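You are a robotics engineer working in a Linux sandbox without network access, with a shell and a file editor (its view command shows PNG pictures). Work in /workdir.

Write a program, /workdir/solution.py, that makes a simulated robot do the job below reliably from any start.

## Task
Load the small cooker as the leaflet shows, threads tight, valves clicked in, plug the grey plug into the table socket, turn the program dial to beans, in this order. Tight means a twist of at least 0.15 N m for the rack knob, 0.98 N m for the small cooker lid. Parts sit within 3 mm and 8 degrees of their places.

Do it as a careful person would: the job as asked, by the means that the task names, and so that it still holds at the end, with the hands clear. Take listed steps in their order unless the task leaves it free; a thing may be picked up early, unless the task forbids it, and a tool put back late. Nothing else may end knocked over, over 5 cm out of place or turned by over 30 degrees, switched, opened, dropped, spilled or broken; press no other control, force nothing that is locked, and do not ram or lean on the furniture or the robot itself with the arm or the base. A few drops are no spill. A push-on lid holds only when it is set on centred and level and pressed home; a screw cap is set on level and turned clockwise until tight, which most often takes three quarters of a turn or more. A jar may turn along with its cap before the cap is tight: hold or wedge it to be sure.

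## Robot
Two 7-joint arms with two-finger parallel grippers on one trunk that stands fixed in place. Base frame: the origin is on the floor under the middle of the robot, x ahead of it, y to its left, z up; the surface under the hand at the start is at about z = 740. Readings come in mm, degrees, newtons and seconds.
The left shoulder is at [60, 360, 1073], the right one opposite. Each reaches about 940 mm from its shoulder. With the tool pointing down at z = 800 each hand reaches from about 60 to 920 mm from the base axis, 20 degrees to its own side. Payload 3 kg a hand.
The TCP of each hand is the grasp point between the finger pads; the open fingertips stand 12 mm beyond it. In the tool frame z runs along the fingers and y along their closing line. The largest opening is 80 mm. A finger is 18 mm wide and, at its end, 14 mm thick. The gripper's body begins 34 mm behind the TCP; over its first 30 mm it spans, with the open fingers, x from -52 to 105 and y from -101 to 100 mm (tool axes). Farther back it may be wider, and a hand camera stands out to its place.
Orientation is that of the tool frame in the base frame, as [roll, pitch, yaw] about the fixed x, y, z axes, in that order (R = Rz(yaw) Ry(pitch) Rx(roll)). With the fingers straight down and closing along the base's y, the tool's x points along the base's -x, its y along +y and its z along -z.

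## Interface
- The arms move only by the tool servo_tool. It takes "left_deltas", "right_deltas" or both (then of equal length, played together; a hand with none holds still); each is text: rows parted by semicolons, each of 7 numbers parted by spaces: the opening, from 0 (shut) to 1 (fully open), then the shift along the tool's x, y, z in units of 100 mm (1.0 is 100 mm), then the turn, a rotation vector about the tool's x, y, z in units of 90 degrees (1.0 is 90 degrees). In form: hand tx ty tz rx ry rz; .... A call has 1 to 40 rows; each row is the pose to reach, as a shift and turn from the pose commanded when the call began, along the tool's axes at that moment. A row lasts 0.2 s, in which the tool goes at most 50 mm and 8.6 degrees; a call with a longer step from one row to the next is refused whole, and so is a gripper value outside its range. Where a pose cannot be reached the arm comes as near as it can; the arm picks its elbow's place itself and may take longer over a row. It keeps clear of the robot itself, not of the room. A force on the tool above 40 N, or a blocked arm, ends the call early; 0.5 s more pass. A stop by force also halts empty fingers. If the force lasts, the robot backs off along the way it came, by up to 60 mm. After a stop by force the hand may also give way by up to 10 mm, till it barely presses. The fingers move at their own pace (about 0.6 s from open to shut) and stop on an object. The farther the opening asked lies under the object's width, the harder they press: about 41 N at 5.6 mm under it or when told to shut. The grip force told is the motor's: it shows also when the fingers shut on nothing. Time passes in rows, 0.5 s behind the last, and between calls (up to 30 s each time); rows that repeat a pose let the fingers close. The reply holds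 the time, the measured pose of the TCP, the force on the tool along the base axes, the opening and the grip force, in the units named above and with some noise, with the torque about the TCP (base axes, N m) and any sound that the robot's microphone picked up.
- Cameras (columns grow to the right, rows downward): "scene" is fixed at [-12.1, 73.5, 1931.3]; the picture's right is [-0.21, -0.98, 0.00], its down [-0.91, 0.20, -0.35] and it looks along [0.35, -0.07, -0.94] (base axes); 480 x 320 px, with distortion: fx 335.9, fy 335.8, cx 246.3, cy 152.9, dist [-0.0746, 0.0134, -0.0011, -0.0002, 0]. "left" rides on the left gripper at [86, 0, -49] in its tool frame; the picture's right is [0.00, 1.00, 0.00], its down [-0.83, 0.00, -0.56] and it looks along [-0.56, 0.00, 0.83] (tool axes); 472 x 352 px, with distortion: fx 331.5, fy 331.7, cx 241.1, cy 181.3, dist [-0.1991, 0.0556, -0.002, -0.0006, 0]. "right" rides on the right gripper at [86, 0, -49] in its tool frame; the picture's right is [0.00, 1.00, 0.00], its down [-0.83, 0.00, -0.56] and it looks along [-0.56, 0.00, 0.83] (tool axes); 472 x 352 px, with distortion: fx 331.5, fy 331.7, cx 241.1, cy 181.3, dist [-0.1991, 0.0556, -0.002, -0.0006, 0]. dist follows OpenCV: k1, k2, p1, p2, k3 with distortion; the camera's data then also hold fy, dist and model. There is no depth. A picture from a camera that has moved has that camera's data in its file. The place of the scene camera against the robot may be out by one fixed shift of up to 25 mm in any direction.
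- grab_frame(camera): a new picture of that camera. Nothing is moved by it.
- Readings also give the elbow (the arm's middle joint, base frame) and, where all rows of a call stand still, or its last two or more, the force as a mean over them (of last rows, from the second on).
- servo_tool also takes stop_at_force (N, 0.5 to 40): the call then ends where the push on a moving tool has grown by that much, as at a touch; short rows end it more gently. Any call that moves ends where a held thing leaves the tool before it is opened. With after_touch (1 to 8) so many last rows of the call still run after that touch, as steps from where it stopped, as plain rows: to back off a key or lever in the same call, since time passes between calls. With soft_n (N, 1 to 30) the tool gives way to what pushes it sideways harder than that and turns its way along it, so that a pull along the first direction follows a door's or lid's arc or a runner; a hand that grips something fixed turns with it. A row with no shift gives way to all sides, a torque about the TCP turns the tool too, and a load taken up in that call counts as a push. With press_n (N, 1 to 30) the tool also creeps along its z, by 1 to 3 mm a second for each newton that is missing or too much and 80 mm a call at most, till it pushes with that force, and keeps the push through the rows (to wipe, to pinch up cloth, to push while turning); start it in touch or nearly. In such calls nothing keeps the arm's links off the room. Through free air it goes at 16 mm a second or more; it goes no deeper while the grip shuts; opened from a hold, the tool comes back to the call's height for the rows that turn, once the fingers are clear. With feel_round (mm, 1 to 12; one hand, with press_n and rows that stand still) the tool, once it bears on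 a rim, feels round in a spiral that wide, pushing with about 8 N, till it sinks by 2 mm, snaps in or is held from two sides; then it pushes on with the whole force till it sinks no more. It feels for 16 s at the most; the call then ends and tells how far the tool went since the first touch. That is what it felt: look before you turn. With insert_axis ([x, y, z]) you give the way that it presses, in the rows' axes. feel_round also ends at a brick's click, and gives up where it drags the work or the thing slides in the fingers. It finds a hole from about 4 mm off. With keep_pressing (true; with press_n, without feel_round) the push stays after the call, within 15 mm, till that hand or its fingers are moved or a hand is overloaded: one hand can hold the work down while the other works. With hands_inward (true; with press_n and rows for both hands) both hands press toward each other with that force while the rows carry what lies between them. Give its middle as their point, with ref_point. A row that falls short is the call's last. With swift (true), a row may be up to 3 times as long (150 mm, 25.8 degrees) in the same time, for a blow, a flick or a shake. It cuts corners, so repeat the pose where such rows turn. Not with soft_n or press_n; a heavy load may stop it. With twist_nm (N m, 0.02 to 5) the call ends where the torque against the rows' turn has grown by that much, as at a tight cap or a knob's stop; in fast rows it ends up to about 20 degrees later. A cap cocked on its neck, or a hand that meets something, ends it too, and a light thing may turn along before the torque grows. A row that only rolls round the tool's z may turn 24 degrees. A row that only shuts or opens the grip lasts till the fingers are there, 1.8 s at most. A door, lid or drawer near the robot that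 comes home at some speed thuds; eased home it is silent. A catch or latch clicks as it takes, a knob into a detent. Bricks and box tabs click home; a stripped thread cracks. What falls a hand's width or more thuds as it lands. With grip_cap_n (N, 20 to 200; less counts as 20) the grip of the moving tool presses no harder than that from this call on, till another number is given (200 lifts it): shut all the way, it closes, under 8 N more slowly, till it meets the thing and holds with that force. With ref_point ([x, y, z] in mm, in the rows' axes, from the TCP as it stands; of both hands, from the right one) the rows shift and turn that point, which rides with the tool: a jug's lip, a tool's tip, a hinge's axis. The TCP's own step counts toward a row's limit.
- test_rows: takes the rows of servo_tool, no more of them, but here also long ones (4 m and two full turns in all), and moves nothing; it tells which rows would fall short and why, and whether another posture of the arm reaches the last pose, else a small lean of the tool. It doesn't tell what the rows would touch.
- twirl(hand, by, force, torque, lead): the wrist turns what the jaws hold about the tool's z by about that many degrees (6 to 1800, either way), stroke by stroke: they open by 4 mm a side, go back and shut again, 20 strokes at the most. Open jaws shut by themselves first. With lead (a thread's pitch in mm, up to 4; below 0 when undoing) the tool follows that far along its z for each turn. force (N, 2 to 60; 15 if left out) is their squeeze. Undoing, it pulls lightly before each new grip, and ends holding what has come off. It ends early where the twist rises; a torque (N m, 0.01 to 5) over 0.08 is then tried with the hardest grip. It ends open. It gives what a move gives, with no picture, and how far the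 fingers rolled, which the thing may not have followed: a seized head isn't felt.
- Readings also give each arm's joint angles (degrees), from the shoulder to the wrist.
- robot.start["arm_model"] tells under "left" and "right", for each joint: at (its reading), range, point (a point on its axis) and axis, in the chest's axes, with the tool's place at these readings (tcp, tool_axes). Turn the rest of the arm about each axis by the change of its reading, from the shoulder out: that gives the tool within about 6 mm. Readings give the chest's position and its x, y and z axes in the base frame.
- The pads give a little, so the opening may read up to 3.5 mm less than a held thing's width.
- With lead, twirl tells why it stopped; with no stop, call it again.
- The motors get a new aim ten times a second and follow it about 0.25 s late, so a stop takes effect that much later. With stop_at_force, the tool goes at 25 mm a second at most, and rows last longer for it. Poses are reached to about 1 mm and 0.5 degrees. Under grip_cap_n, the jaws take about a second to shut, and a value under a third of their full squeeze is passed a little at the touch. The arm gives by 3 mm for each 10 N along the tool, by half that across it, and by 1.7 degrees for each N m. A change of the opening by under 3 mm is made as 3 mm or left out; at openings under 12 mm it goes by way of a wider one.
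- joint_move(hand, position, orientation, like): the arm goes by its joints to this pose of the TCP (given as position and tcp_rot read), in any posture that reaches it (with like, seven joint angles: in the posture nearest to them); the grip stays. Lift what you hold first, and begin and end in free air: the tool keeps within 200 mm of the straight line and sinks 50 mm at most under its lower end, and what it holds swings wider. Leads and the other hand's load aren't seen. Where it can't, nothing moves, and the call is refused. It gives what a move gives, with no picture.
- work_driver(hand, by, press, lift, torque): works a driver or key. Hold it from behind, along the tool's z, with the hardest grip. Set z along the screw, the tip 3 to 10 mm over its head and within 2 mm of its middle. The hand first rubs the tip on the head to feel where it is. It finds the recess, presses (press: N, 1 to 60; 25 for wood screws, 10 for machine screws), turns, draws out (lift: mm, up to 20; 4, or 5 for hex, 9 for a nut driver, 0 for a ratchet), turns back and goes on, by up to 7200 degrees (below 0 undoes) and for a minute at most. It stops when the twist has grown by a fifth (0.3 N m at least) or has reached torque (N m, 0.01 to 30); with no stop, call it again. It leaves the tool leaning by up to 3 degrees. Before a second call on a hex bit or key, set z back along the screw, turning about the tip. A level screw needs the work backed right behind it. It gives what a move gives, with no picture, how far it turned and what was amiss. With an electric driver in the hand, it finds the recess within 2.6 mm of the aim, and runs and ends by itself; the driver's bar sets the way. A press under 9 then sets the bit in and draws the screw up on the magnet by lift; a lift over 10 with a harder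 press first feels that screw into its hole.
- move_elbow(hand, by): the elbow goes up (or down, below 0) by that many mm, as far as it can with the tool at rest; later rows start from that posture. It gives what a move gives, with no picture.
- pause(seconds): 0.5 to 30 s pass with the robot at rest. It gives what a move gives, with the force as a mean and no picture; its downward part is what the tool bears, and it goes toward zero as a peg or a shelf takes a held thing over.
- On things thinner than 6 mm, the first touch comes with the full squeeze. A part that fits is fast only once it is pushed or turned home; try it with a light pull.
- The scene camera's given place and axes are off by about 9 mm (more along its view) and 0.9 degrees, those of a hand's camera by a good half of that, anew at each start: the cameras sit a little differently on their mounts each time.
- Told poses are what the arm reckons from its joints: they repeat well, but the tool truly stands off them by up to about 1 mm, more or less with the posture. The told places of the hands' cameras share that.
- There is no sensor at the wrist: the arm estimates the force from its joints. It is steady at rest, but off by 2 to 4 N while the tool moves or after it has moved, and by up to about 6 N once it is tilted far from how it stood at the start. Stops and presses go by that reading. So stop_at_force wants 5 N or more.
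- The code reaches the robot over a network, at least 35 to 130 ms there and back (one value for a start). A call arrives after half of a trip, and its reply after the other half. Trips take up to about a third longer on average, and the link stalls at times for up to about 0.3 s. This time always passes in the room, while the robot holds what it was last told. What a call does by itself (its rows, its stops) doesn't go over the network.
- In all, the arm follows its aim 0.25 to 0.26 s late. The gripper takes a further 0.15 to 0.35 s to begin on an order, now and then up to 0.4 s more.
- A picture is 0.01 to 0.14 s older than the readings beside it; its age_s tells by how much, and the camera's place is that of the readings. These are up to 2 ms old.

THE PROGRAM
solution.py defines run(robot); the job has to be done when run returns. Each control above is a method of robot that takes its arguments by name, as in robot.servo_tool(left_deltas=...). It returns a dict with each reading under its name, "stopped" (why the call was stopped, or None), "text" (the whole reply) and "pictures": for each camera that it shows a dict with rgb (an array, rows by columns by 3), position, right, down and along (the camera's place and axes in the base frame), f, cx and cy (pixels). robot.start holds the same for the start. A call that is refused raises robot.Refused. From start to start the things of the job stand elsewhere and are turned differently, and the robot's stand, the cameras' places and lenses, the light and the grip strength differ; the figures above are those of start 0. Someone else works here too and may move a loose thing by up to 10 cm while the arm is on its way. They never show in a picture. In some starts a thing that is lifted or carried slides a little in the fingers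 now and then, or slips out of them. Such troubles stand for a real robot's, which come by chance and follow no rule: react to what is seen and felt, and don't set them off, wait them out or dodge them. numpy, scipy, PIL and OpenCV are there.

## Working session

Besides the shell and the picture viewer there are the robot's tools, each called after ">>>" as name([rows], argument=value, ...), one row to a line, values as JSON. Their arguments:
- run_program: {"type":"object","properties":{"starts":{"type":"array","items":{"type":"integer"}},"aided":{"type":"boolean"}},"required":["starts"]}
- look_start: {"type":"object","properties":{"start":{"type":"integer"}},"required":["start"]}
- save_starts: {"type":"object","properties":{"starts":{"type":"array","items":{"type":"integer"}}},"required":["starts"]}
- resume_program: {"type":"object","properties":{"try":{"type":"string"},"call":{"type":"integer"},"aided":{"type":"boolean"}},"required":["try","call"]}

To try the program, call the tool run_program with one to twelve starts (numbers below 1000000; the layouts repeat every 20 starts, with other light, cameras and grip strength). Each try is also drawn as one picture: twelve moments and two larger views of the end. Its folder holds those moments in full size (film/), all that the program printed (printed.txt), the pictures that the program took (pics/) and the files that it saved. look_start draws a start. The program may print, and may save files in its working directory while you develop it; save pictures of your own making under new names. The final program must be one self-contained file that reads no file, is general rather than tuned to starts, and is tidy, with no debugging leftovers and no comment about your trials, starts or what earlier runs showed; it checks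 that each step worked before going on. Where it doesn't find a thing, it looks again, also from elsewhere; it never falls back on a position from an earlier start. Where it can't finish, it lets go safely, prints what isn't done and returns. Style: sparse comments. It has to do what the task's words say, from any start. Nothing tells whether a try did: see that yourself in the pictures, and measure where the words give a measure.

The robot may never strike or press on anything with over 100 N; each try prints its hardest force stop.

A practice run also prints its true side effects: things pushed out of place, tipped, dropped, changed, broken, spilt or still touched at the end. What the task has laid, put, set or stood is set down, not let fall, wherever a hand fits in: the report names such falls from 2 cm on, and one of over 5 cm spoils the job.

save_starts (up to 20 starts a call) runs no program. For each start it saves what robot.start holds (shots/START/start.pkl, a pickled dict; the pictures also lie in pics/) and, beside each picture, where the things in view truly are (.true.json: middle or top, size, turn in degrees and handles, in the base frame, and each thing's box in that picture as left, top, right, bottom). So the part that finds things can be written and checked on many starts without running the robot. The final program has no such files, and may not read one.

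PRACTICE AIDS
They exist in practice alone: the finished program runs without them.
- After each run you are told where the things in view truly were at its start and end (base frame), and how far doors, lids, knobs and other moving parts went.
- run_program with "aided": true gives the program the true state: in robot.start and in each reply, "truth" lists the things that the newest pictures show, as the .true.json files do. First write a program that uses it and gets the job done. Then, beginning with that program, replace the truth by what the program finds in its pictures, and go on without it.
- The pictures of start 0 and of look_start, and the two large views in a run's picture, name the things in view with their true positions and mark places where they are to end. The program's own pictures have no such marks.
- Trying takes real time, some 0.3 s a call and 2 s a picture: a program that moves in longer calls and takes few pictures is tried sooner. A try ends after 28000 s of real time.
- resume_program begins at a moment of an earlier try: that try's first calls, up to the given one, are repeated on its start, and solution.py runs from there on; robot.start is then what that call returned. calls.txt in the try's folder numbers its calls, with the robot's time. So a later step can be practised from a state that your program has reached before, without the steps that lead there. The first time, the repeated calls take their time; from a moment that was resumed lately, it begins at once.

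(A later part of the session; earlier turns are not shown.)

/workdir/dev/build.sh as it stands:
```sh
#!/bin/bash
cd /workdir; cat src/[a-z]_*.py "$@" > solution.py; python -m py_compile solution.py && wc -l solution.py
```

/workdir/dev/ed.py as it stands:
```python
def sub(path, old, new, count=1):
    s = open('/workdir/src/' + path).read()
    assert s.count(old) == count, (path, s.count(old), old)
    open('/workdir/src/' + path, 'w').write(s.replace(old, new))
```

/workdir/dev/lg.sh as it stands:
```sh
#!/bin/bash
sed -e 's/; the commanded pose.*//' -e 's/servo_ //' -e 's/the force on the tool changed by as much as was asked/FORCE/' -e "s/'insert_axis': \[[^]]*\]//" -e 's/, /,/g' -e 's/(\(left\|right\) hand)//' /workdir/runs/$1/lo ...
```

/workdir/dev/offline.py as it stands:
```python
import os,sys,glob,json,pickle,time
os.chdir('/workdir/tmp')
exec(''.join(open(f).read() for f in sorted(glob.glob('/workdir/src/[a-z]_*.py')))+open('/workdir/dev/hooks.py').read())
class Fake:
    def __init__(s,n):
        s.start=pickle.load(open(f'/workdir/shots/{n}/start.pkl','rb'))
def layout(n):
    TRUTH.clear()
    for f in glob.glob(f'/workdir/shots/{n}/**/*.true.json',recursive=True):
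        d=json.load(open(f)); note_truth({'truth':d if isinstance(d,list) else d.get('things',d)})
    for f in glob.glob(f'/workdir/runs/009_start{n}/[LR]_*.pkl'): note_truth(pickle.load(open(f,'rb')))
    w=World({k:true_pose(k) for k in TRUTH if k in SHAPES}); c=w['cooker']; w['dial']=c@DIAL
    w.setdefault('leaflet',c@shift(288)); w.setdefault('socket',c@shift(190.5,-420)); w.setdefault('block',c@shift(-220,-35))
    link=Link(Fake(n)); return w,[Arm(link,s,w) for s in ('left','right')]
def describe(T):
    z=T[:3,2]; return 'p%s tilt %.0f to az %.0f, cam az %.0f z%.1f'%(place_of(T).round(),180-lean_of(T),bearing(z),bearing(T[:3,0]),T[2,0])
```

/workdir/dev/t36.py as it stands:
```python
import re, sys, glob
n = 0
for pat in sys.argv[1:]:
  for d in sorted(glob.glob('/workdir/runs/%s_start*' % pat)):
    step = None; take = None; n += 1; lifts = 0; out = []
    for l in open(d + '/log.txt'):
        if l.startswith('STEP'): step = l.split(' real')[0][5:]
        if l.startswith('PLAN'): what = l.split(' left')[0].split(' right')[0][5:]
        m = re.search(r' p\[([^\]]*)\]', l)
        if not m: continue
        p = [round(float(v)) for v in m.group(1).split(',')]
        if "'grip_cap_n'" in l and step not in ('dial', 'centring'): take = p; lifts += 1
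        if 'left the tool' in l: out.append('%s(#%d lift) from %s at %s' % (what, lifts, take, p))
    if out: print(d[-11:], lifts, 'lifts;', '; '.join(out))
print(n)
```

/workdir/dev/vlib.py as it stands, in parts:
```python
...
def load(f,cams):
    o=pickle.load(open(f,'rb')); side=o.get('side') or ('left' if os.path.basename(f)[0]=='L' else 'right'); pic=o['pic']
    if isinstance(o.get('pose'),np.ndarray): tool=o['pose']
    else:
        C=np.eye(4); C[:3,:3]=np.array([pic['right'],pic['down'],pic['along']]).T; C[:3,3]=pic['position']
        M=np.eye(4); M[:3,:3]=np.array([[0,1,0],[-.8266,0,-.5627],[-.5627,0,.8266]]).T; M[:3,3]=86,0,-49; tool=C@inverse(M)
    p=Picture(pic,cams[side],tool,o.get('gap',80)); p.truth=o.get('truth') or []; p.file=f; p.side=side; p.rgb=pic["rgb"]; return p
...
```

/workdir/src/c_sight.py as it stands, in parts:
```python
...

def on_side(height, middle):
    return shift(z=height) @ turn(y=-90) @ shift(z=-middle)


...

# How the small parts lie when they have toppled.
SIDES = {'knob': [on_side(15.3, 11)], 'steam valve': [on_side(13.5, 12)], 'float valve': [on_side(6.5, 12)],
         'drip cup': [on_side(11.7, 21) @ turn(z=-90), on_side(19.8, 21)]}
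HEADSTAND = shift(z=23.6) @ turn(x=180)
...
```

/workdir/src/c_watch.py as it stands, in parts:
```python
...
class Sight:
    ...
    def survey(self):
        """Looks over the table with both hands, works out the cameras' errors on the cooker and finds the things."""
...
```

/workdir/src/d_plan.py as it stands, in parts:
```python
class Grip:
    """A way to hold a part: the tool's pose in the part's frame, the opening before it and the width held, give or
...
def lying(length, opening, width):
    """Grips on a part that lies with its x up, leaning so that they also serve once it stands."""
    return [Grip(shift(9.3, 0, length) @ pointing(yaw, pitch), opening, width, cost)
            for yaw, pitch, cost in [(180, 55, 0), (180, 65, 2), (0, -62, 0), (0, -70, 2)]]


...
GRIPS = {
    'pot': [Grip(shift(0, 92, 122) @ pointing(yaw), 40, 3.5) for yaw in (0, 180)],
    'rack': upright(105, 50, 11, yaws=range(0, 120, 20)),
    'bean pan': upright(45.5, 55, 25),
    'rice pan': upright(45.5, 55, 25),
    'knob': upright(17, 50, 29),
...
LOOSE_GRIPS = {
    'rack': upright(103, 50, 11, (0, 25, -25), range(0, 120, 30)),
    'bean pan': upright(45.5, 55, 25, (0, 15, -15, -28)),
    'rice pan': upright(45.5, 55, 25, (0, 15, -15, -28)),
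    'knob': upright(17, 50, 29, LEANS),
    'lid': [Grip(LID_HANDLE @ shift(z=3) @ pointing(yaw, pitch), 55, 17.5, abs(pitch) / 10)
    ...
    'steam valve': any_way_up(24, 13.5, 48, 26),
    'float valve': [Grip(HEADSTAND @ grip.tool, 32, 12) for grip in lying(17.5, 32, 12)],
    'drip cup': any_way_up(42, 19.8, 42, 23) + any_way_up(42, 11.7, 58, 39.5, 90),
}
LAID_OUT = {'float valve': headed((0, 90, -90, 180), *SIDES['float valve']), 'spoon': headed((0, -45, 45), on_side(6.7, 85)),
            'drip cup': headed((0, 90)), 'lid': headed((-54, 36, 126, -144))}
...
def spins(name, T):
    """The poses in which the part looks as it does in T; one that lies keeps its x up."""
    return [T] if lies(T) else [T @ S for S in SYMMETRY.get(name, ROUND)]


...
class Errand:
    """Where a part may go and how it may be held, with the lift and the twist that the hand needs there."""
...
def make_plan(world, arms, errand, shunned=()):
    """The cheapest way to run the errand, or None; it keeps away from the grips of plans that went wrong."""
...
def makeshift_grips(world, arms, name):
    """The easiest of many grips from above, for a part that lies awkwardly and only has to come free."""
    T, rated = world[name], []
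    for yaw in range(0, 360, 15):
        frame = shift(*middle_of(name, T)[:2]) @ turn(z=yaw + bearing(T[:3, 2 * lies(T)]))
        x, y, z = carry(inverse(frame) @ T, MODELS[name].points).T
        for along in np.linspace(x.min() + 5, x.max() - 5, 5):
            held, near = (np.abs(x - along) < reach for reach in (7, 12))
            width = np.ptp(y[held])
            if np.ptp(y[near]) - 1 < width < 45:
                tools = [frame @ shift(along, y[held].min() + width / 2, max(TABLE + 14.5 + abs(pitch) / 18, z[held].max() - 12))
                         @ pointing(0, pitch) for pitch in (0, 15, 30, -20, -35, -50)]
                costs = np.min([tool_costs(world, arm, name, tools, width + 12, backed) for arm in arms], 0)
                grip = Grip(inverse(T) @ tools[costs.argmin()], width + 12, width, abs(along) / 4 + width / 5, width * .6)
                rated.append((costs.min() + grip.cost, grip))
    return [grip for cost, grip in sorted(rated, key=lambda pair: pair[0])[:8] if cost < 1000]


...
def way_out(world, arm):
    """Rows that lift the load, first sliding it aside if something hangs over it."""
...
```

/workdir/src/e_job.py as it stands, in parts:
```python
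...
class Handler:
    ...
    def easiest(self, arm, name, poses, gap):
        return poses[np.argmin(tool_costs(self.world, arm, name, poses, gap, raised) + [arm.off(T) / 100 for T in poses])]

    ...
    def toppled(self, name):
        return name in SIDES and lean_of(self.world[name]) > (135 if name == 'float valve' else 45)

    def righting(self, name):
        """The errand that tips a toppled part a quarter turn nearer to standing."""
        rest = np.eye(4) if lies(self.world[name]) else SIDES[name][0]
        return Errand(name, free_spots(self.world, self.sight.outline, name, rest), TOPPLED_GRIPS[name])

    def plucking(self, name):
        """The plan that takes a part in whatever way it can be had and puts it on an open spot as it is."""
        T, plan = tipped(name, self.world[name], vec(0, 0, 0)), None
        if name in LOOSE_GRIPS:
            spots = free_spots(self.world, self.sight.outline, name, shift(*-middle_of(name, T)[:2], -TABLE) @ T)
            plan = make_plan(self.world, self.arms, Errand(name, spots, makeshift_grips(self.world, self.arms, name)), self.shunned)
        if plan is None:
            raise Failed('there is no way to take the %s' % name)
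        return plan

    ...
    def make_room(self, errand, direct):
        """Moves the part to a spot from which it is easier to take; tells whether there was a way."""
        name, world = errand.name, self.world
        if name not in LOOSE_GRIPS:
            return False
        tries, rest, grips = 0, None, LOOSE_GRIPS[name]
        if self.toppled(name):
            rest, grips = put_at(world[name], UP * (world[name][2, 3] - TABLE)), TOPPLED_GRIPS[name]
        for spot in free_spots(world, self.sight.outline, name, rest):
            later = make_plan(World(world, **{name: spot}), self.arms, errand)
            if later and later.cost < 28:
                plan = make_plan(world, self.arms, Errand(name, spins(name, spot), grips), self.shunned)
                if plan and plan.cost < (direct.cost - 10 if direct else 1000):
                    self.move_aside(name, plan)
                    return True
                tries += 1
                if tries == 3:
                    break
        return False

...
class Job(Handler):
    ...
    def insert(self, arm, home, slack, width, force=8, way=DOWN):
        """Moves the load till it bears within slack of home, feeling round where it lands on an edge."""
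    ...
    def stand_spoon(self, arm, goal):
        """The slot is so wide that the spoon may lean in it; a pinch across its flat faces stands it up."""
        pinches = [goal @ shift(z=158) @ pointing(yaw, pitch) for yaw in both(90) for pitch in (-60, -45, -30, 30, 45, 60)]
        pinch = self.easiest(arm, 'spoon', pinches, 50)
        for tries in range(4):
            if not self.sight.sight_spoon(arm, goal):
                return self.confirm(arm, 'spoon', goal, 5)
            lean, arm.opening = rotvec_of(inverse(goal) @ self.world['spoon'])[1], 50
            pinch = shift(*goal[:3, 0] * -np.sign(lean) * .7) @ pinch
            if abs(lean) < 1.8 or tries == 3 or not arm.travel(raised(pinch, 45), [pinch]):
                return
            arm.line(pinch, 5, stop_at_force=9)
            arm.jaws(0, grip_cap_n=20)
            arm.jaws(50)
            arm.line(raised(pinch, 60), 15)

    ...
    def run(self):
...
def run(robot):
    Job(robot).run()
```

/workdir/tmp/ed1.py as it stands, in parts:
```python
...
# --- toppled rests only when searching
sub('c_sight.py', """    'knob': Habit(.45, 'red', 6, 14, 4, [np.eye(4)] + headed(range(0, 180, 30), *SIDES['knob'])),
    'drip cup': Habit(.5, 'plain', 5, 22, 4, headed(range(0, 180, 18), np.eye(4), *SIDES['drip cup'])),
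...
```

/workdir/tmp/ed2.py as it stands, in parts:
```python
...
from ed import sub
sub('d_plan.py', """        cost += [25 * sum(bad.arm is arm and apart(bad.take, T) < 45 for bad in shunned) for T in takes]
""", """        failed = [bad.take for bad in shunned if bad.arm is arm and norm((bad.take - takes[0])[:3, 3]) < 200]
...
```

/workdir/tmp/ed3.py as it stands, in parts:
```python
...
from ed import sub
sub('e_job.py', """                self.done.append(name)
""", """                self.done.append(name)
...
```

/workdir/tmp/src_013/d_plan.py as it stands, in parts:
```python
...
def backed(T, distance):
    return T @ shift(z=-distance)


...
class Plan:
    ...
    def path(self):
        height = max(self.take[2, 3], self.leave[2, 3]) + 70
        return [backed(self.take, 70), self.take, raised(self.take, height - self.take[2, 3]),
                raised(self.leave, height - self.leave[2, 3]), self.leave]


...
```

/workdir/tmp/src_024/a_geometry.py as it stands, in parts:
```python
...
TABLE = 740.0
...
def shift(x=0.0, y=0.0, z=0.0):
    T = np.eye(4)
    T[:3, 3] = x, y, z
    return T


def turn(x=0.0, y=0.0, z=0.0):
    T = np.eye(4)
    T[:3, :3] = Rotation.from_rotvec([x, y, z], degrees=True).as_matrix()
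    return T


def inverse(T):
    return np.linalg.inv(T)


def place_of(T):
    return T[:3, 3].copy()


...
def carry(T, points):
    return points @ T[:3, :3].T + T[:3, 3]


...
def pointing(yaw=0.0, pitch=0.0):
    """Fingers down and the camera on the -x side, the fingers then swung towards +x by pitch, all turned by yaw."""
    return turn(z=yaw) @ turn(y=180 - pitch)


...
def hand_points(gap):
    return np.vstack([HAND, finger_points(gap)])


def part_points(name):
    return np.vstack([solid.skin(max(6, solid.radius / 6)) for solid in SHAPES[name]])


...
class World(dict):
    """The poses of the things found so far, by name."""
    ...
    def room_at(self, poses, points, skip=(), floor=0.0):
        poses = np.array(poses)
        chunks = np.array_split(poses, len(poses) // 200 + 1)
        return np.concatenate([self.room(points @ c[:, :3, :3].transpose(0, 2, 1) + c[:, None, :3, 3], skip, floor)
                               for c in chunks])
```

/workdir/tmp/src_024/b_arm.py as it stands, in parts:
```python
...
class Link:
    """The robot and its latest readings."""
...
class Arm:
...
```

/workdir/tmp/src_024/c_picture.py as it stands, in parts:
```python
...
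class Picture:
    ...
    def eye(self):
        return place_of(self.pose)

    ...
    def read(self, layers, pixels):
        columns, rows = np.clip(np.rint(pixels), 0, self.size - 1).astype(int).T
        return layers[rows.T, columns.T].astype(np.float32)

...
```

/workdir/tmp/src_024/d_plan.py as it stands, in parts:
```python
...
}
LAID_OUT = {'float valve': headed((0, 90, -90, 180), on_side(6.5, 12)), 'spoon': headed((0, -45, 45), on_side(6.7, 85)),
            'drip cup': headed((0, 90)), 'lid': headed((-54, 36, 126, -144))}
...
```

```bash
cd /workdir && python dev/t36.py 019 020 024 | tail -32; dev/lg.sh 024_start94 150 | awk '/STEP float/{p=1} p' | head -30;  dev/lg.sh 024_start90 150 | awk '/STEP drip/{p=1} p' | head -24
```

```text
STEP float valve real 1300 cpu 88
PLAN float valve left 9.0 [222.8 -72.9 755.1] [249.   30.  755.1] 20
#331 t786 r  p[399.4,-600.2,1149.4] r[179.7,0.0,145.1] F[-0.8,-0.2,-0.9] M[0.12,0.09,-0.03] gap 39.3 q[-2,-30,-28,133,-14,74,12] 
#333 t794 l  p[198.1,-73.8,821.0] r[-179.8,-19.9,3.0] F[1.3,-1.2,1.6] M[-0.07,0.21,0.07] gap 31.4 q[93,15,-19,145,-42,22,-63] 
   look 334_float l
   REFIT float valve True rate 0.77 share 1.00 moved [-0.7 -0.1  0. ] at [209.1 -73.7 746.5] err [-0.9 -1.  -0.5] yaw 3.2/3 tilt 90.0/91
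#335 t796 l  p[211.5,-74.1,785.0] r[179.7,-19.9,3.1] F[1.5,0.3,2.4] M[0.01,0.18,-0.06] gap 31.4 q[92,22,-21,143,-46,16,-59] 
#336 t799 l {'stop_at_force': 9} p[221.6,-73.0,755.7] r[-179.9,-20.3,3.4] F[0.9,0.0,0.7] M[-0.18,0.18,0.08] gap 31.4 q[92,28,-22,140,-48,13,-56] 
#337 t800 l {'grip_cap_n': 200} p[221.6,-73.0,755.6] r[-179.9,-20.3,3.4] F[0.8,-0.1,0.7] M[-0.17,0.16,0.08] gap 12.5 q[92,28,-22,140,-48,13,-56] 
#338 t802 l  p[222.0,-72.4,815.2] r[-179.9,-20.3,3.4] F[1.3,-1.0,-0.6] M[0.1,0.04,0.02] gap 12.5 q[90,17,-19,144,-44,21,-63] 
#340 t808 l  p[247.0,19.5,870.2] r[-180.0,-19.9,163.3] F[1.4,-1.9,0.7] M[0.21,0.1,0.04] gap 0.0 q[81,3,-24,147,20,47,25] stopped in row 23 : the held 
FAILURE the float valve slipped in the hand
#341 t809 l  p[247.1,19.3,870.1] r[180.0,-20.0,163.3] F[1.2,-1.7,0.6] M[0.1,0.12,0.04] gap 0.0 q[81,3,-24,147,20,47,25] 
#342 t811 l  p[247.1,19.3,870.1] r[180.0,-20.0,163.3] F[1.3,-1.5,0.5] M[0.09,0.13,0.05] gap 60.1 q[81,3,-24,147,20,47,25] 
#343 t812 l  p[247.2,19.7,930.7] r[-180.0,-19.9,163.3] F[-0.3,-0.2,-0.8] M[-0.02,-0.22,0.08] gap 60.1 q[80,-6,-24,146,12,55,32] 
#345 t817 l  p[399.3,599.9,1149.1] r[179.9,-0.1,-145.0] F[0.7,-0.3,2.0] M[-0.16,-0.17,0.03] gap 60.1 q[33,-48,-52,131,-36,85,32] 
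#347 t821 r  p[524.6,-201.9,1132.4] r[-180.0,-3.9,-87.1] F[1.8,0.5,-0.6] M[-0.05,0.31,0.14] gap 79.9 q[37,-12,-16,122,-7,71,-69] 
   look 348_float r
#350 t826 r  p[433.6,2.2,1137.6] r[-179.8,-14.2,142.8] F[1.5,-2.0,0.0] M[0.22,0.3,0.05] gap 79.9 q[37,-5,2,115,14,75,72] 
   look 351_float r
   REFIT cooker True rate 0.59 share 0.52 moved [0.1 0.2 0. ] at [490.1 -74.9 740. ] err [ 0.1 -0.9  0. ] yaw -0.2/0 tilt 0.0/0
SEARCH float valve [247.9  19.1 861. ]
#353 t831 r  p[400.6,-600.0,1150.9] r[179.7,0.0,145.3] F[0.3,1.4,0.5] M[0.01,0.16,0.19] gap 79.9 q[17,-37,-42,132,-24,78,21] 
#355 t836 l  p[239.5,13.7,1074.0] r[-180.0,-23.9,-149.9] F[-0.8,-1.1,1.3] M[-0.05,-0.2,0.14] gap 79.9 q[59,-26,-6,146,24,65,73] 
   look 356_float l
#358 t841 l  p[319.0,143.2,1041.3] r[179.8,1.0,59.7] F[-0.6,-1.0,1.4] M[0.14,0.01,0.11] gap 79.9 q[73,-43,-32,157,-23,63,-61] 
#359 t842 l  p[319.0,142.2,1039.1] r[-179.9,1.1,60.2] F[0.1,-0.2,1.6] M[0.03,-0.14,0.14] gap 79.9 q[74,-43,-33,157,-23,62,-61] 
   look 360_float l
   LOCATE float valve 0.71 at [338.4 -14.4 746.5] err [ 0.4 -0.5 -0.5] yaw -5.2/-95 tilt 90.0/91
FAILURE there is no way to take the float valve
STEP drip cup real 1266 cpu 80
PLAN drip cup left 33.1 [424.  -58.1 777. ] [520. 210. 777.] 45
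#304 t745 l  p[519.8,-33.1,1189.5] r[-179.9,-0.1,74.6] F[0.2,-0.6,-1.8] M[0.08,-0.07,0.0] gap 42.4 q[39,8,2,91,0,81,-65] 
#306 t754 l  p[375.6,-49.1,826.0] r[-179.9,-45.0,-10.3] F[-1.8,-1.0,0.0] M[0.01,-0.28,0.15] gap 42.4 q[120,55,-54,118,165,-10,91] 
   look 307_drip l
   REFIT drip cup True rate 0.70 share 1.00 moved [-1.3 -0.3  0. ] at [422.7 -58.5 740. ] err [1.7 1.5 0. ] yaw -8.8/172 tilt 0.0/0
#308 t756 l  p[400.2,-54.6,800.3] r[-179.7,-45.0,-8.9] F[-1.2,-1.2,-0.9] M[-0.02,-0.22,0.09] gap 42.4 q[114,59,-50,113,165,-10,92] 
#309 t759 l {'stop_at_force': 9} p[422.8,-59.6,776.7] r[179.6,-45.2,-8.5] F[-1.6,-2.1,-1.5] M[-0.12,-0.2,0.28] gap 42.4 q[110,63,-49,109,165,-8,93] 
#310 t761 l {'grip_cap_n': 25} p[422.8,-59.6,776.7] r[179.6,-45.2,-8.5] F[-1.5,-2.0,-1.3] M[-0.11,-0.19,0.26] gap 23.8 q[110,63,-49,109,165,-8,94] 
#311 t763 l  p[380.8,-52.6,819.4] r[179.6,-45.2,-8.5] F[-0.9,-0.1,-0.6] M[0.04,-0.27,-0.11] gap 17.7 q[119,56,-52,116,164,-10,94] stopped in row 7 : t
FAILURE the drip cup slipped in the hand
#312 t764 l  p[380.9,-52.6,819.3] r[179.6,-45.2,-8.5] F[-0.8,0.1,-0.6] M[0.03,-0.26,-0.12] gap 0.0 q[119,56,-52,116,164,-10,94] 
#313 t766 l  p[380.9,-52.6,819.3] r[179.6,-45.2,-8.5] F[-0.8,0.2,-0.7] M[0.02,-0.27,-0.13] gap 59.7 q[119,56,-52,116,164,-10,94] 
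#314 t767 l  p[381.1,-52.7,879.1] r[179.6,-45.2,-8.5] F[-2.1,-0.5,-2.9] M[0.04,-0.51,0.03] gap 59.7 q[120,47,-56,118,160,-15,91] 
#316 t770 l  p[423.6,-52.3,922.3] r[179.6,-45.2,-8.5] F[-1.0,-1.6,-0.9] M[-0.06,-0.22,0.14] gap 59.7 q[113,40,-52,116,148,-18,94] 
#317 test l (row 4: joint 5,6 at its end (1 is at the shoulder); short by 11.0 mm and 0.0 degrees; another posture of the arm reaches the last pose)
#318 test l (row 4: joint 5,6 at its end (1 is at the shoulder); short by 11.0 mm and 0.0 degrees; another posture of the arm reaches the last pose)
#319 test l (row 4: joint 5,6 at its end (1 is at the shoulder); short by 7.0 mm and 0.0 degrees; another posture of the arm reaches the last pose)
#320 test l (row 5: joint 5,6 at its end (1 is at the shoulder); short by 39.0 mm and 1.0 degrees; another posture of the arm reaches the last pose)
#321 test l (row 7: joint 5,6 at its end (1 is at the shoulder); short by 16.0 mm and 0.0 degrees; another posture of the arm reaches the last pose)
#322 test l (row 7: joint 5,6 at its end (1 is at the shoulder); short by 22.0 mm and 0.0 degrees; another posture of the arm reaches the last pose)
#323 test l (row 7: joint 5,6 at its end (1 is at the shoulder); short by 34.0 mm and 1.0 degrees; another posture of the arm reaches the last pose)
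#324 test l (row 7: joint 5,6 at its end (1 is at the shoulder); short by 5.0 mm and 0.0 degrees; another posture of the arm reaches the last pose)
#325 test l (row 4: joint 5,6 at its end (1 is at the shoulder); short by 41.0 mm and 6.0 degrees; another posture of the arm reaches the last pose)Traceback (most recent call last):
  File "/workdir/dev/t36.py", line 6, in <module>
    for l in open(d + '/log.txt'):
             ~~~~^^^^^^^^^^^^^^^^
FileNotFoundError: [Errno 2] No such file or directory: '/workdir/runs/019_start57/log.txt'
```

```bash
cd /workdir && export OMP_NUM_THREADS=1 OPENBLAS_NUM_THREADS=1 && python - <<'E'
import sys; sys.path.insert(0,'/workdir/dev')
from ed import sub
sub('c_sight.py', """# How the small parts lie when they have toppled.
SIDES = {'knob': [on_side(15.3, 11)], 'steam valve': [on_side(13.5, 12)], 'float valve': [on_side(6.5, 12)],
""", """# How the small parts lie when they have toppled; the float valve only leans so far that it falls flat.
SIDES = {'knob': [on_side(15.3, 11)], 'steam valve': [on_side(13.5, 12)], 'float valve': [on_side(11.5, 12, 120)],
""")
sub('c_sight.py', """def on_side(height, middle):
    return shift(z=height) @ turn(y=-90) @ shift(z=-middle)""", """def on_side(height, middle, lean=90):
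    return shift(z=height) @ turn(y=-lean) @ shift(z=-middle)""")
sub('d_plan.py', """*SIDES['float valve']), 'spoon'""", """on_side(6.5, 12)), 'spoon'""")
sub('d_plan.py', """[Grip(HEADSTAND @ grip.tool, 32, 12) for grip in lying(17.5, 32, 12)]""", """[Grip(HEADSTAND @ shift(5, 0, 16.5) @ pointing(*way), 32, 12) for way in [(180, 30), (0, -30)]]""")
sub('d_plan.py', """        for along in np.linspace(x.min() + 5, x.max() - 5, 5):
""", """        for along in np.linspace(x.min() + 3, x.max() - 3, 5):
""")
sub('d_plan.py', """                tools = [frame @ shift(along, y[held].min() + width / 2, max(TABLE + 14.5 + abs(pitch) / 18, z[held].max() - 12))
                         @ pointing(0, pitch) for pitch in (0, 15, 30, -20, -35, -50)]
""", """                over = frame @ shift(along, y[held].min() + width / 2, max(TABLE + 14.5, z[held].max() - 14))
                tools = [over @ shift(-pitch / 8, 0, abs(pitch) / 18) @ pointing(0, pitch) for pitch in (0, 15, 30, -20, -35, -50)]
""")
sub('e_job.py', """        pinches = [goal @ shift(z=158) @ pointing(yaw, pitch) for yaw in both(90) for pitch in (-60, -45, -30, 30, 45, 60)]
        pinch = self.easiest(arm, 'spoon', pinches, 50)
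""", """        pinch = self.easiest(arm, 'spoon', [backed(goal @ shift(z=162) @ pointing(yaw, pitch), 4)
                                            for yaw in both(90) for pitch in (-60, -45, -30, 30, 45, 60)], 50)
""")
E
cat > tmp/a.py <<'E'
exec(open('/workdir/dev/offline.py').read())
DEV['log'] = open('/dev/null', 'w')
import glob
def setup(run, pat, k=-1):
    o = pickle.load(open(sorted(glob.glob('/workdir/runs/%s/%s' % (run, pat)))[k], 'rb')); w = World(o['world'])
    outline = pickle.load(open('/workdir/runs/%s/survey.pkl' % run, 'rb'))[1]
    link = Link(Fake(int(run.split('start')[1]) % 20)); return w, [Arm(link, s, w) for s in ('left', 'right')], outline
class H(Handler):
    def __init__(s): s.world, s.arms, s.done, s.shunned, s.last_seen = w, arms, [], [], {}; s.sight = s; s.outline = outline
w, arms, outline = setup('024_start94', '3[0-9][0-9]_float.pkl'); print(w['float valve'])
t = time.time(); p = H().plucking('float valve'); print(p.cost, p.arm.side, describe(p.take), p.grip.width, describe(p.leave), time.time() - t, w.room_at([p.take], hand_points(p.grip.opening), ['float valve'], 15))
w, arms, outline = setup('024_start90', '347_drip.pkl')
w['drip cup'] = T = np.array([[.91, .15, -.39, 411.26], [-.42, .36, -.83, -55.13], [.01, .92, .39, 749.38], [0, 0, 0, 1]]); T[:3, :3] = Rotation.from_matrix(T[:3, :3]).as_matrix()
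h = H(); print('righting', (p := make_plan(w, arms, h.righting('drip cup'))) and (p.cost, describe(p.take)))
t = time.time(); p = h.plucking('drip cup'); print(p.cost, p.arm.side, describe(p.take), p.grip.width, describe(p.leave), time.time() - t)
# pot in 87
w, arms, outline = setup('024_start87', '0[0-9][0-9]_pot.pkl', 0); print('pot', place_of(w['pot']), 'leaflet', place_of(w['leaflet']))
c = w['cooker']; p = make_plan(w, arms, Errand('pot', spins('pot', c @ shift(z=77)), GRIPS['pot'], 146))
class A:
    pose = p.take
    def points(s): return np.vstack([hand_points(3.5), carry(inverse(p.grip.tool), part_points('pot'))])
del w['pot']; rows = way_out(w, A()); print([(place_of(T) - place_of(p.take)).round() for T in rows])
E
python tmp/a.py; (timeout 250 python dev/t44.py 1 30 > tmp/o1.txt 2>&1 &) ; timeout 250 python dev/t44.py 2 30 > tmp/o2.txt 2>&1; sleep 10; cat tmp/o1.txt tmp/o2.txt | grep -v "^retry" | grep -E "FAILED|lean 180|\*"; cat tmp/o1.txt tmp/o2.txt | grep -v "^retry" | wc -l
```

```text
[[ -0.   -0.1   1.  338.4]
 [  0.   -1.   -0.1 -14.4]
 [  1.    0.    0.  746.5]
 [  0.    0.    0.    1. ]]
38.867050708256244 right p[342. -15. 756.] tilt 30 to az -5, cam az 175 z-0.5 12.978006057526489 p[245.  36. 756.] tilt 30 to az -50, cam az 130 z-0.5 4.600579023361206 [6.]
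righting None
17.48354706006495 left p[396. -88. 766.] tilt 50 to az 65, cam az 65 z0.8 39.86940385146478 p[363.  75. 767.] tilt 50 to az 65, cam az 65 z0.8 2.122760534286499
pot [698.  250.8 740. ] leaflet [895.6 -24.4 740. ]
[array([-6.,  3.,  1.]), array([-12.,   7.,   1.]), array([-17.,  10.,   2.]), array([-17.,  10.,   2.]), array([-17.,  10.,  17.]), array([-17.,  10.,  32.]), array([-17.,  10.,  47.]), array([-17.,  10.,  62.]), array([-17.,  10.,  62.])]
 9 float valve az 288 r 138 room  9 lean  90 | FAILED | 5s
19 drip cup    az 234 r 174 room 45 lean 180 | aside r c5 | aside l c15 | aside l c4 | TAKE r c26 | 8s
12 float valve az 187 r 166 room 25 lean  90 | aside r c17* | aside r c5 | TAKE l c15 | 14s
12 drip cup    az 182 r 171 room 12 lean  90 | aside r c18* | aside r c3 | TAKE r c9 | 9s
17 drip cup    az 270 r 167 room 39 lean 180 | aside r c4 | aside r c20 | TAKE r c10 | 3s
15 drip cup    az  99 r 159 room 17 lean  90 | aside l c15* | aside l c3 | aside l c3 | TAKE r c18 | 15s
17 spoon       az 212 r 198 room  1 lean  90 | FAILED | 1s
13 float valve az 201 r 201 room  8 lean  90 | aside r c22* | TAKE r c11 | 6s
 2 spoon       az 246 r 196 room  3 lean  90 | aside r c31* | TAKE r c5 | 2s
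14 float valve az 177 r 144 room 16 lean  90 | aside l c49* | TAKE r c11 | 7s
18 float valve az 248 r 152 room 30 lean 180 | aside r c4 | aside r c5 | TAKE r c19 | 4s
10 spoon       az 292 r 161 room 15 lean  90 | aside r c28* | TAKE r c5 | 3s
 2 float valve az 154 r 146 room 19 lean  90 | aside l c53* | TAKE l c11 | 6s
 7 spoon       az 240 r 165 room 33 lean  90 | FAILED | 2s
19 float valve az  64 r 152 room 30 lean 180 | aside l c4 | aside l c4 | TAKE l c11 | 3s
13 drip cup    az 205 r 203 room 17 lean  90 | aside l c20* | aside l c2 | aside l c27 | aside l c4 | TAKE r c20 | 20s
11 steam valve az 218 r 176 room  7 lean 180 | aside r c9 | aside r c2 | aside r c22 | TAKE r c5 | 8s
 9 spoon       az 107 r 140 room  4 lean  90 | FAILED | 2s
15 float valve az 168 r 169 room 41 lean  90 | aside l c16* | TAKE l c10 | 9s
12 float valve az 225 r 175 room 33 lean 180 | aside r c4 | aside r c4 | TAKE l c20 | 4s
 5 float valve az 248 r 126 room  4 lean 180 | FAILED | 8s
 9 knob        az 259 r 135 room  5 lean   0 | aside r c61* | TAKE l c6 | 6s
19 float valve az 136 r 129 room  3 lean  90 | FAILED | 4s
19 float valve az 186 r 126 room  4 lean 180 | FAILED | 7s
 4 drip cup    az 104 r 166 room 31 lean 180 | aside l c3 | aside l c3 | aside l c4 | TAKE r c20 | 10s
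17 float valve az 194 r 189 room 12 lean 180 | aside r c12* | aside r c3 | aside r c5 | TAKE r c15 | 16s
 9 float valve az 129 r 134 room  7 lean  90 | FAILED | 4s
18 drip cup    az 109 r 148 room 11 lean   0 | aside l c15* | aside l c3 | TAKE r c18 | 14s
10 drip cup    az 214 r 157 room 17 lean  90 | aside l c16* | aside l c4 | aside l c2 | TAKE r c26 | 12s
13 steam valve az 118 r 139 room 11 lean 180 | FAILED | 8s
 7 float valve az 124 r 148 room 27 lean 180 | FAILED | 7s
10 float valve az 208 r 150 room 23 lean 180 | aside r c17 | aside r c4 | TAKE r c15 | 3s
 1 float valve az  97 r 164 room 42 lean 180 | aside l c3 | aside l c4 | TAKE l c11 | 4s
19 spoon       az 286 r 181 room 28 lean  90 | aside r c40* | TAKE l c13 | 3s
19 spoon       az 258 r 166 room 24 lean  90 | aside r c30* | TAKE l c12 | 4s
 5 float valve az 129 r 154 room 33 lean 180 | aside l c46 | aside l c4 | TAKE l c12 | 9s
14 float valve az 132 r 130 room  8 lean  90 | FAILED | 5s
60
```

```bash
cd /workdir && export OMP_NUM_THREADS=1 OPENBLAS_NUM_THREADS=1 && (python dev/t9.py 0 1 2 3 4 5 6 7 8 9 > tmp/o1.txt 2>&1 &) ; python dev/t9.py 10 11 12 13 14 15 16 17 18 19 > tmp/o2.txt 2>&1; sleep 15; cat tmp/o1.txt tmp/o2.txt | grep -E "^start|NO ROOM|Error"; dev/build.sh dev/hooks.py
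```

```text
start 0 [490.  26.] l8 r16 l8 l9 l4 l10 r6 ? r17 r19 r9 11s
start 1 [540. -24.] l8 l13 l9 l14 r12 r10 NONE l12 r12 r8 r7 20s
     NO ROOM
start 2 [590. -74.] l8 l12 l10 l14 r7 r7 r9 l18 r12 r6 r7 8s
start 3 [ 490. -124.] l9 r13 l11 r17 l11 l7 l7 l16 r25 r13 r7 17s
start 4 [540. -24.] l8 r15 l9 l17 l5 r10 r11 ? r9 r8 r7 9s
start 5 [640. -24.] l8 l10 l9 l12 l5 r4 r16 l12 r14 r8 r7 7s
start 6 [540. -24.] l8 l13 l9 l15 l5 r12 r6 ? r32 r10 r7 10s
start 7 [590. -24.] l8 l10 l9 l12 l6 r6 r4 ? r25 r10 r7 9s
start 8 [490. -24.] l8 r14 l9 l9 l5 l13 r5 l21 r23 l21 r8 13s
start 9 [490. -74.] l8 r14 l10 l11 l8 l6 r14 ? r14 r31 r7 8s
start 10 [590. -74.] l8 ? l10 l15 r6 r7 r9 ? r16 r7 r7 9s
start 11 [540. -24.] l8 r15 l9 l15 l5 r10 r6 l11 r9 r11 r7 13s
start 12 [640.  26.] l8 l10 l8 l10 l4 r4 l4 l10 r14 l14 r7 11s
start 13 [540. -24.] l8 l13 l9 l14 l6 r10 r14 ? r17 r9 r7 5s
start 14 [490. -74.] l8 r12 l11 l11 l6 r30 r9 l12 r16 r12 r7 18s
start 15 [540. -24.] l8 l12 l9 l16 l5 r10 r10 ? r12 l17 r7 13s
start 16 [ 590. -124.] l9 r10 l11 l16 l9 r6 r7 r17 r20 r5 r7 9s
start 17 [540.  26.] l8 r16 l8 l19 r8 l10 l6 ? r11 r15 r7 7s
start 18 [540. -24.] l8 l14 l9 l12 l8 r10 r7 ? r24 r9 r7 11s
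start 19 [590.  26.] l8 l12 l8 l12 l5 r6 l8 l16 r12 r11 r7 9s
2228 solution.py
```

```bash
cd /workdir && export OMP_NUM_THREADS=1 OPENBLAS_NUM_THREADS=1 && cat > tmp/a.py <<'E'
exec(open('/workdir/dev/offline.py').read())
DEV['log'] = open('/dev/null', 'w')
w, arms = layout(1); w['robot'] = np.eye(4); c = w['cooker']; C = place_of(c)
outline = np.array([[-1, 0, C[0] - 310], [1, 0, -C[0] - 387], [0, 1, -C[1] - 592], [0, -1, C[1] - 592]])
for k in ('pot', 'rack', 'bean pan', 'rice pan', 'knob'): w.pop(k)
w['lid'] = c @ shift(z=186) @ turn(z=-90)
for k in ('steam valve', 'float valve', 'drip cup', 'block'): print(k, place_of(w[k]) - C)
class H(Handler):
    def __init__(s): s.world, s.arms, s.done, s.shunned, s.last_seen = w, arms, [], [], {}; s.sight = s; s.outline = outline
p = H().plucking('steam valve'); print(p.cost, p.arm.side, describe(p.take), p.grip.width, p.grip.opening, describe(p.leave), w.room_at([p.take], hand_points(p.grip.opening), ['steam valve'], 15))
E
python tmp/a.py; grep -a -h "PLAN" runs/022_start81/log.txt | head -20
```

```text
steam valve [-157.  -14.    0.]
float valve [-204.3  122.9    7. ]
drip cup [-189.   55.    0.]
block [-220.  -35.    0.]
18.583662468005873 left p[380. -43. 757.] tilt 50 to az 57, cam az 57 z0.8 27.0 39.0 p[547. 325. 757.] tilt 50 to az 57, cam az 57 z0.8 [5.7]
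PLAN pot left 8.3 [710. 260. 867.] [628.7  -0.  939. ] 0
PLAN rack left 12.5 [375.9 205.9 845. ] [539.8 -23.8 908. ] 0
PLAN bean pan left 9.0 [642.6 492.5 785.5] [539.5 -24.3 908.5] 0
PLAN rice pan left 14.3 [373.2 476.9 785.5] [540.  -25.  908.5] 0
PLAN knob right 12.5 [277.6 324.9 757. ] [540.6 -24.7 920. ] 0
PLAN knob left 3.5 [281.5 320.3 763. ] [601.5 368.5 761. ] 57
PLAN knob left 2.7 [607.5 370.2 760.9] [494. 416. 763.] 33
PLAN knob left 5.3 [490.1 420.6 756.8] [541.2 -25.5 920. ] 0
PLAN knob left 5.3 [482.1 456.4 757. ] [541.2 -25.5 920. ] 0
PLAN knob left 5.4 [473.7 497.1 757. ] [541.2 -25.5 920. ] 0
PLAN lid right 10.6 [ 400.1 -316.7  824.5] [ 530.8  -31.7 1010.5] 0
PLAN steam valve left 53.7 [383.7 -38.2 764. ] [520. 240. 764.] 55
PLAN steam valve left 10.3 [367.8 -60.3 763. ] [527.8 247.8 761. ] 57
PLAN steam valve left 2.9 [526.2 247.2 761. ] [604.7 384.7 763. ] 33
PLAN steam valve left 4.6 [609.9 390.4 757.8] [596.2 -60.6 995.7] 0
PLAN float valve left 7.5 [333.1  85.7 755.1] [519.  240.  755.1] 20
PLAN float valve left 7.2 [332.3  84.6 755.1] [519.  240.  755.1] 20
PLAN float valve left 12.0 [510.3 239.8 755.6] [604.4  20.  997.7] 35
PLAN drip cup right 12.3 [350.9  31.  781.5] [ 603.1 -142.8  895.5] 40
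PLAN spoon right 7.9 [ 453.4 -548.9  756. ] [472.2 101.8 929.6] 28
```

```bash
cd /workdir && export OMP_NUM_THREADS=1 OPENBLAS_NUM_THREADS=1 && python - <<'E'
import sys; sys.path.insert(0,'/workdir/dev')
from ed import sub
sub('e_job.py', """            plan = make_plan(self.world, self.arms, Errand(name, spots, makeshift_grips(self.world, self.arms, name)), self.shunned)
""", """            grips = LOOSE_GRIPS[name] + makeshift_grips(self.world, self.arms, name)
            plan = make_plan(self.world, self.arms, Errand(name, spots, grips), self.shunned)
""")
sub('e_job.py', "(direct.cost - 10 if direct else 1000)", "(direct.cost - 10 if direct else 60)")
E
python tmp/a.py | tail -1; dev/build.sh dev/hooks.py; cp -r src tmp/src_025
```

```text
18.583662468005873 left p[380. -43. 757.] tilt 50 to az 57, cam az 57 z0.8 27.0 39.0 p[547. 325. 757.] tilt 50 to az 57, cam az 57 z0.8 [5.7]
2229 solution.py
```

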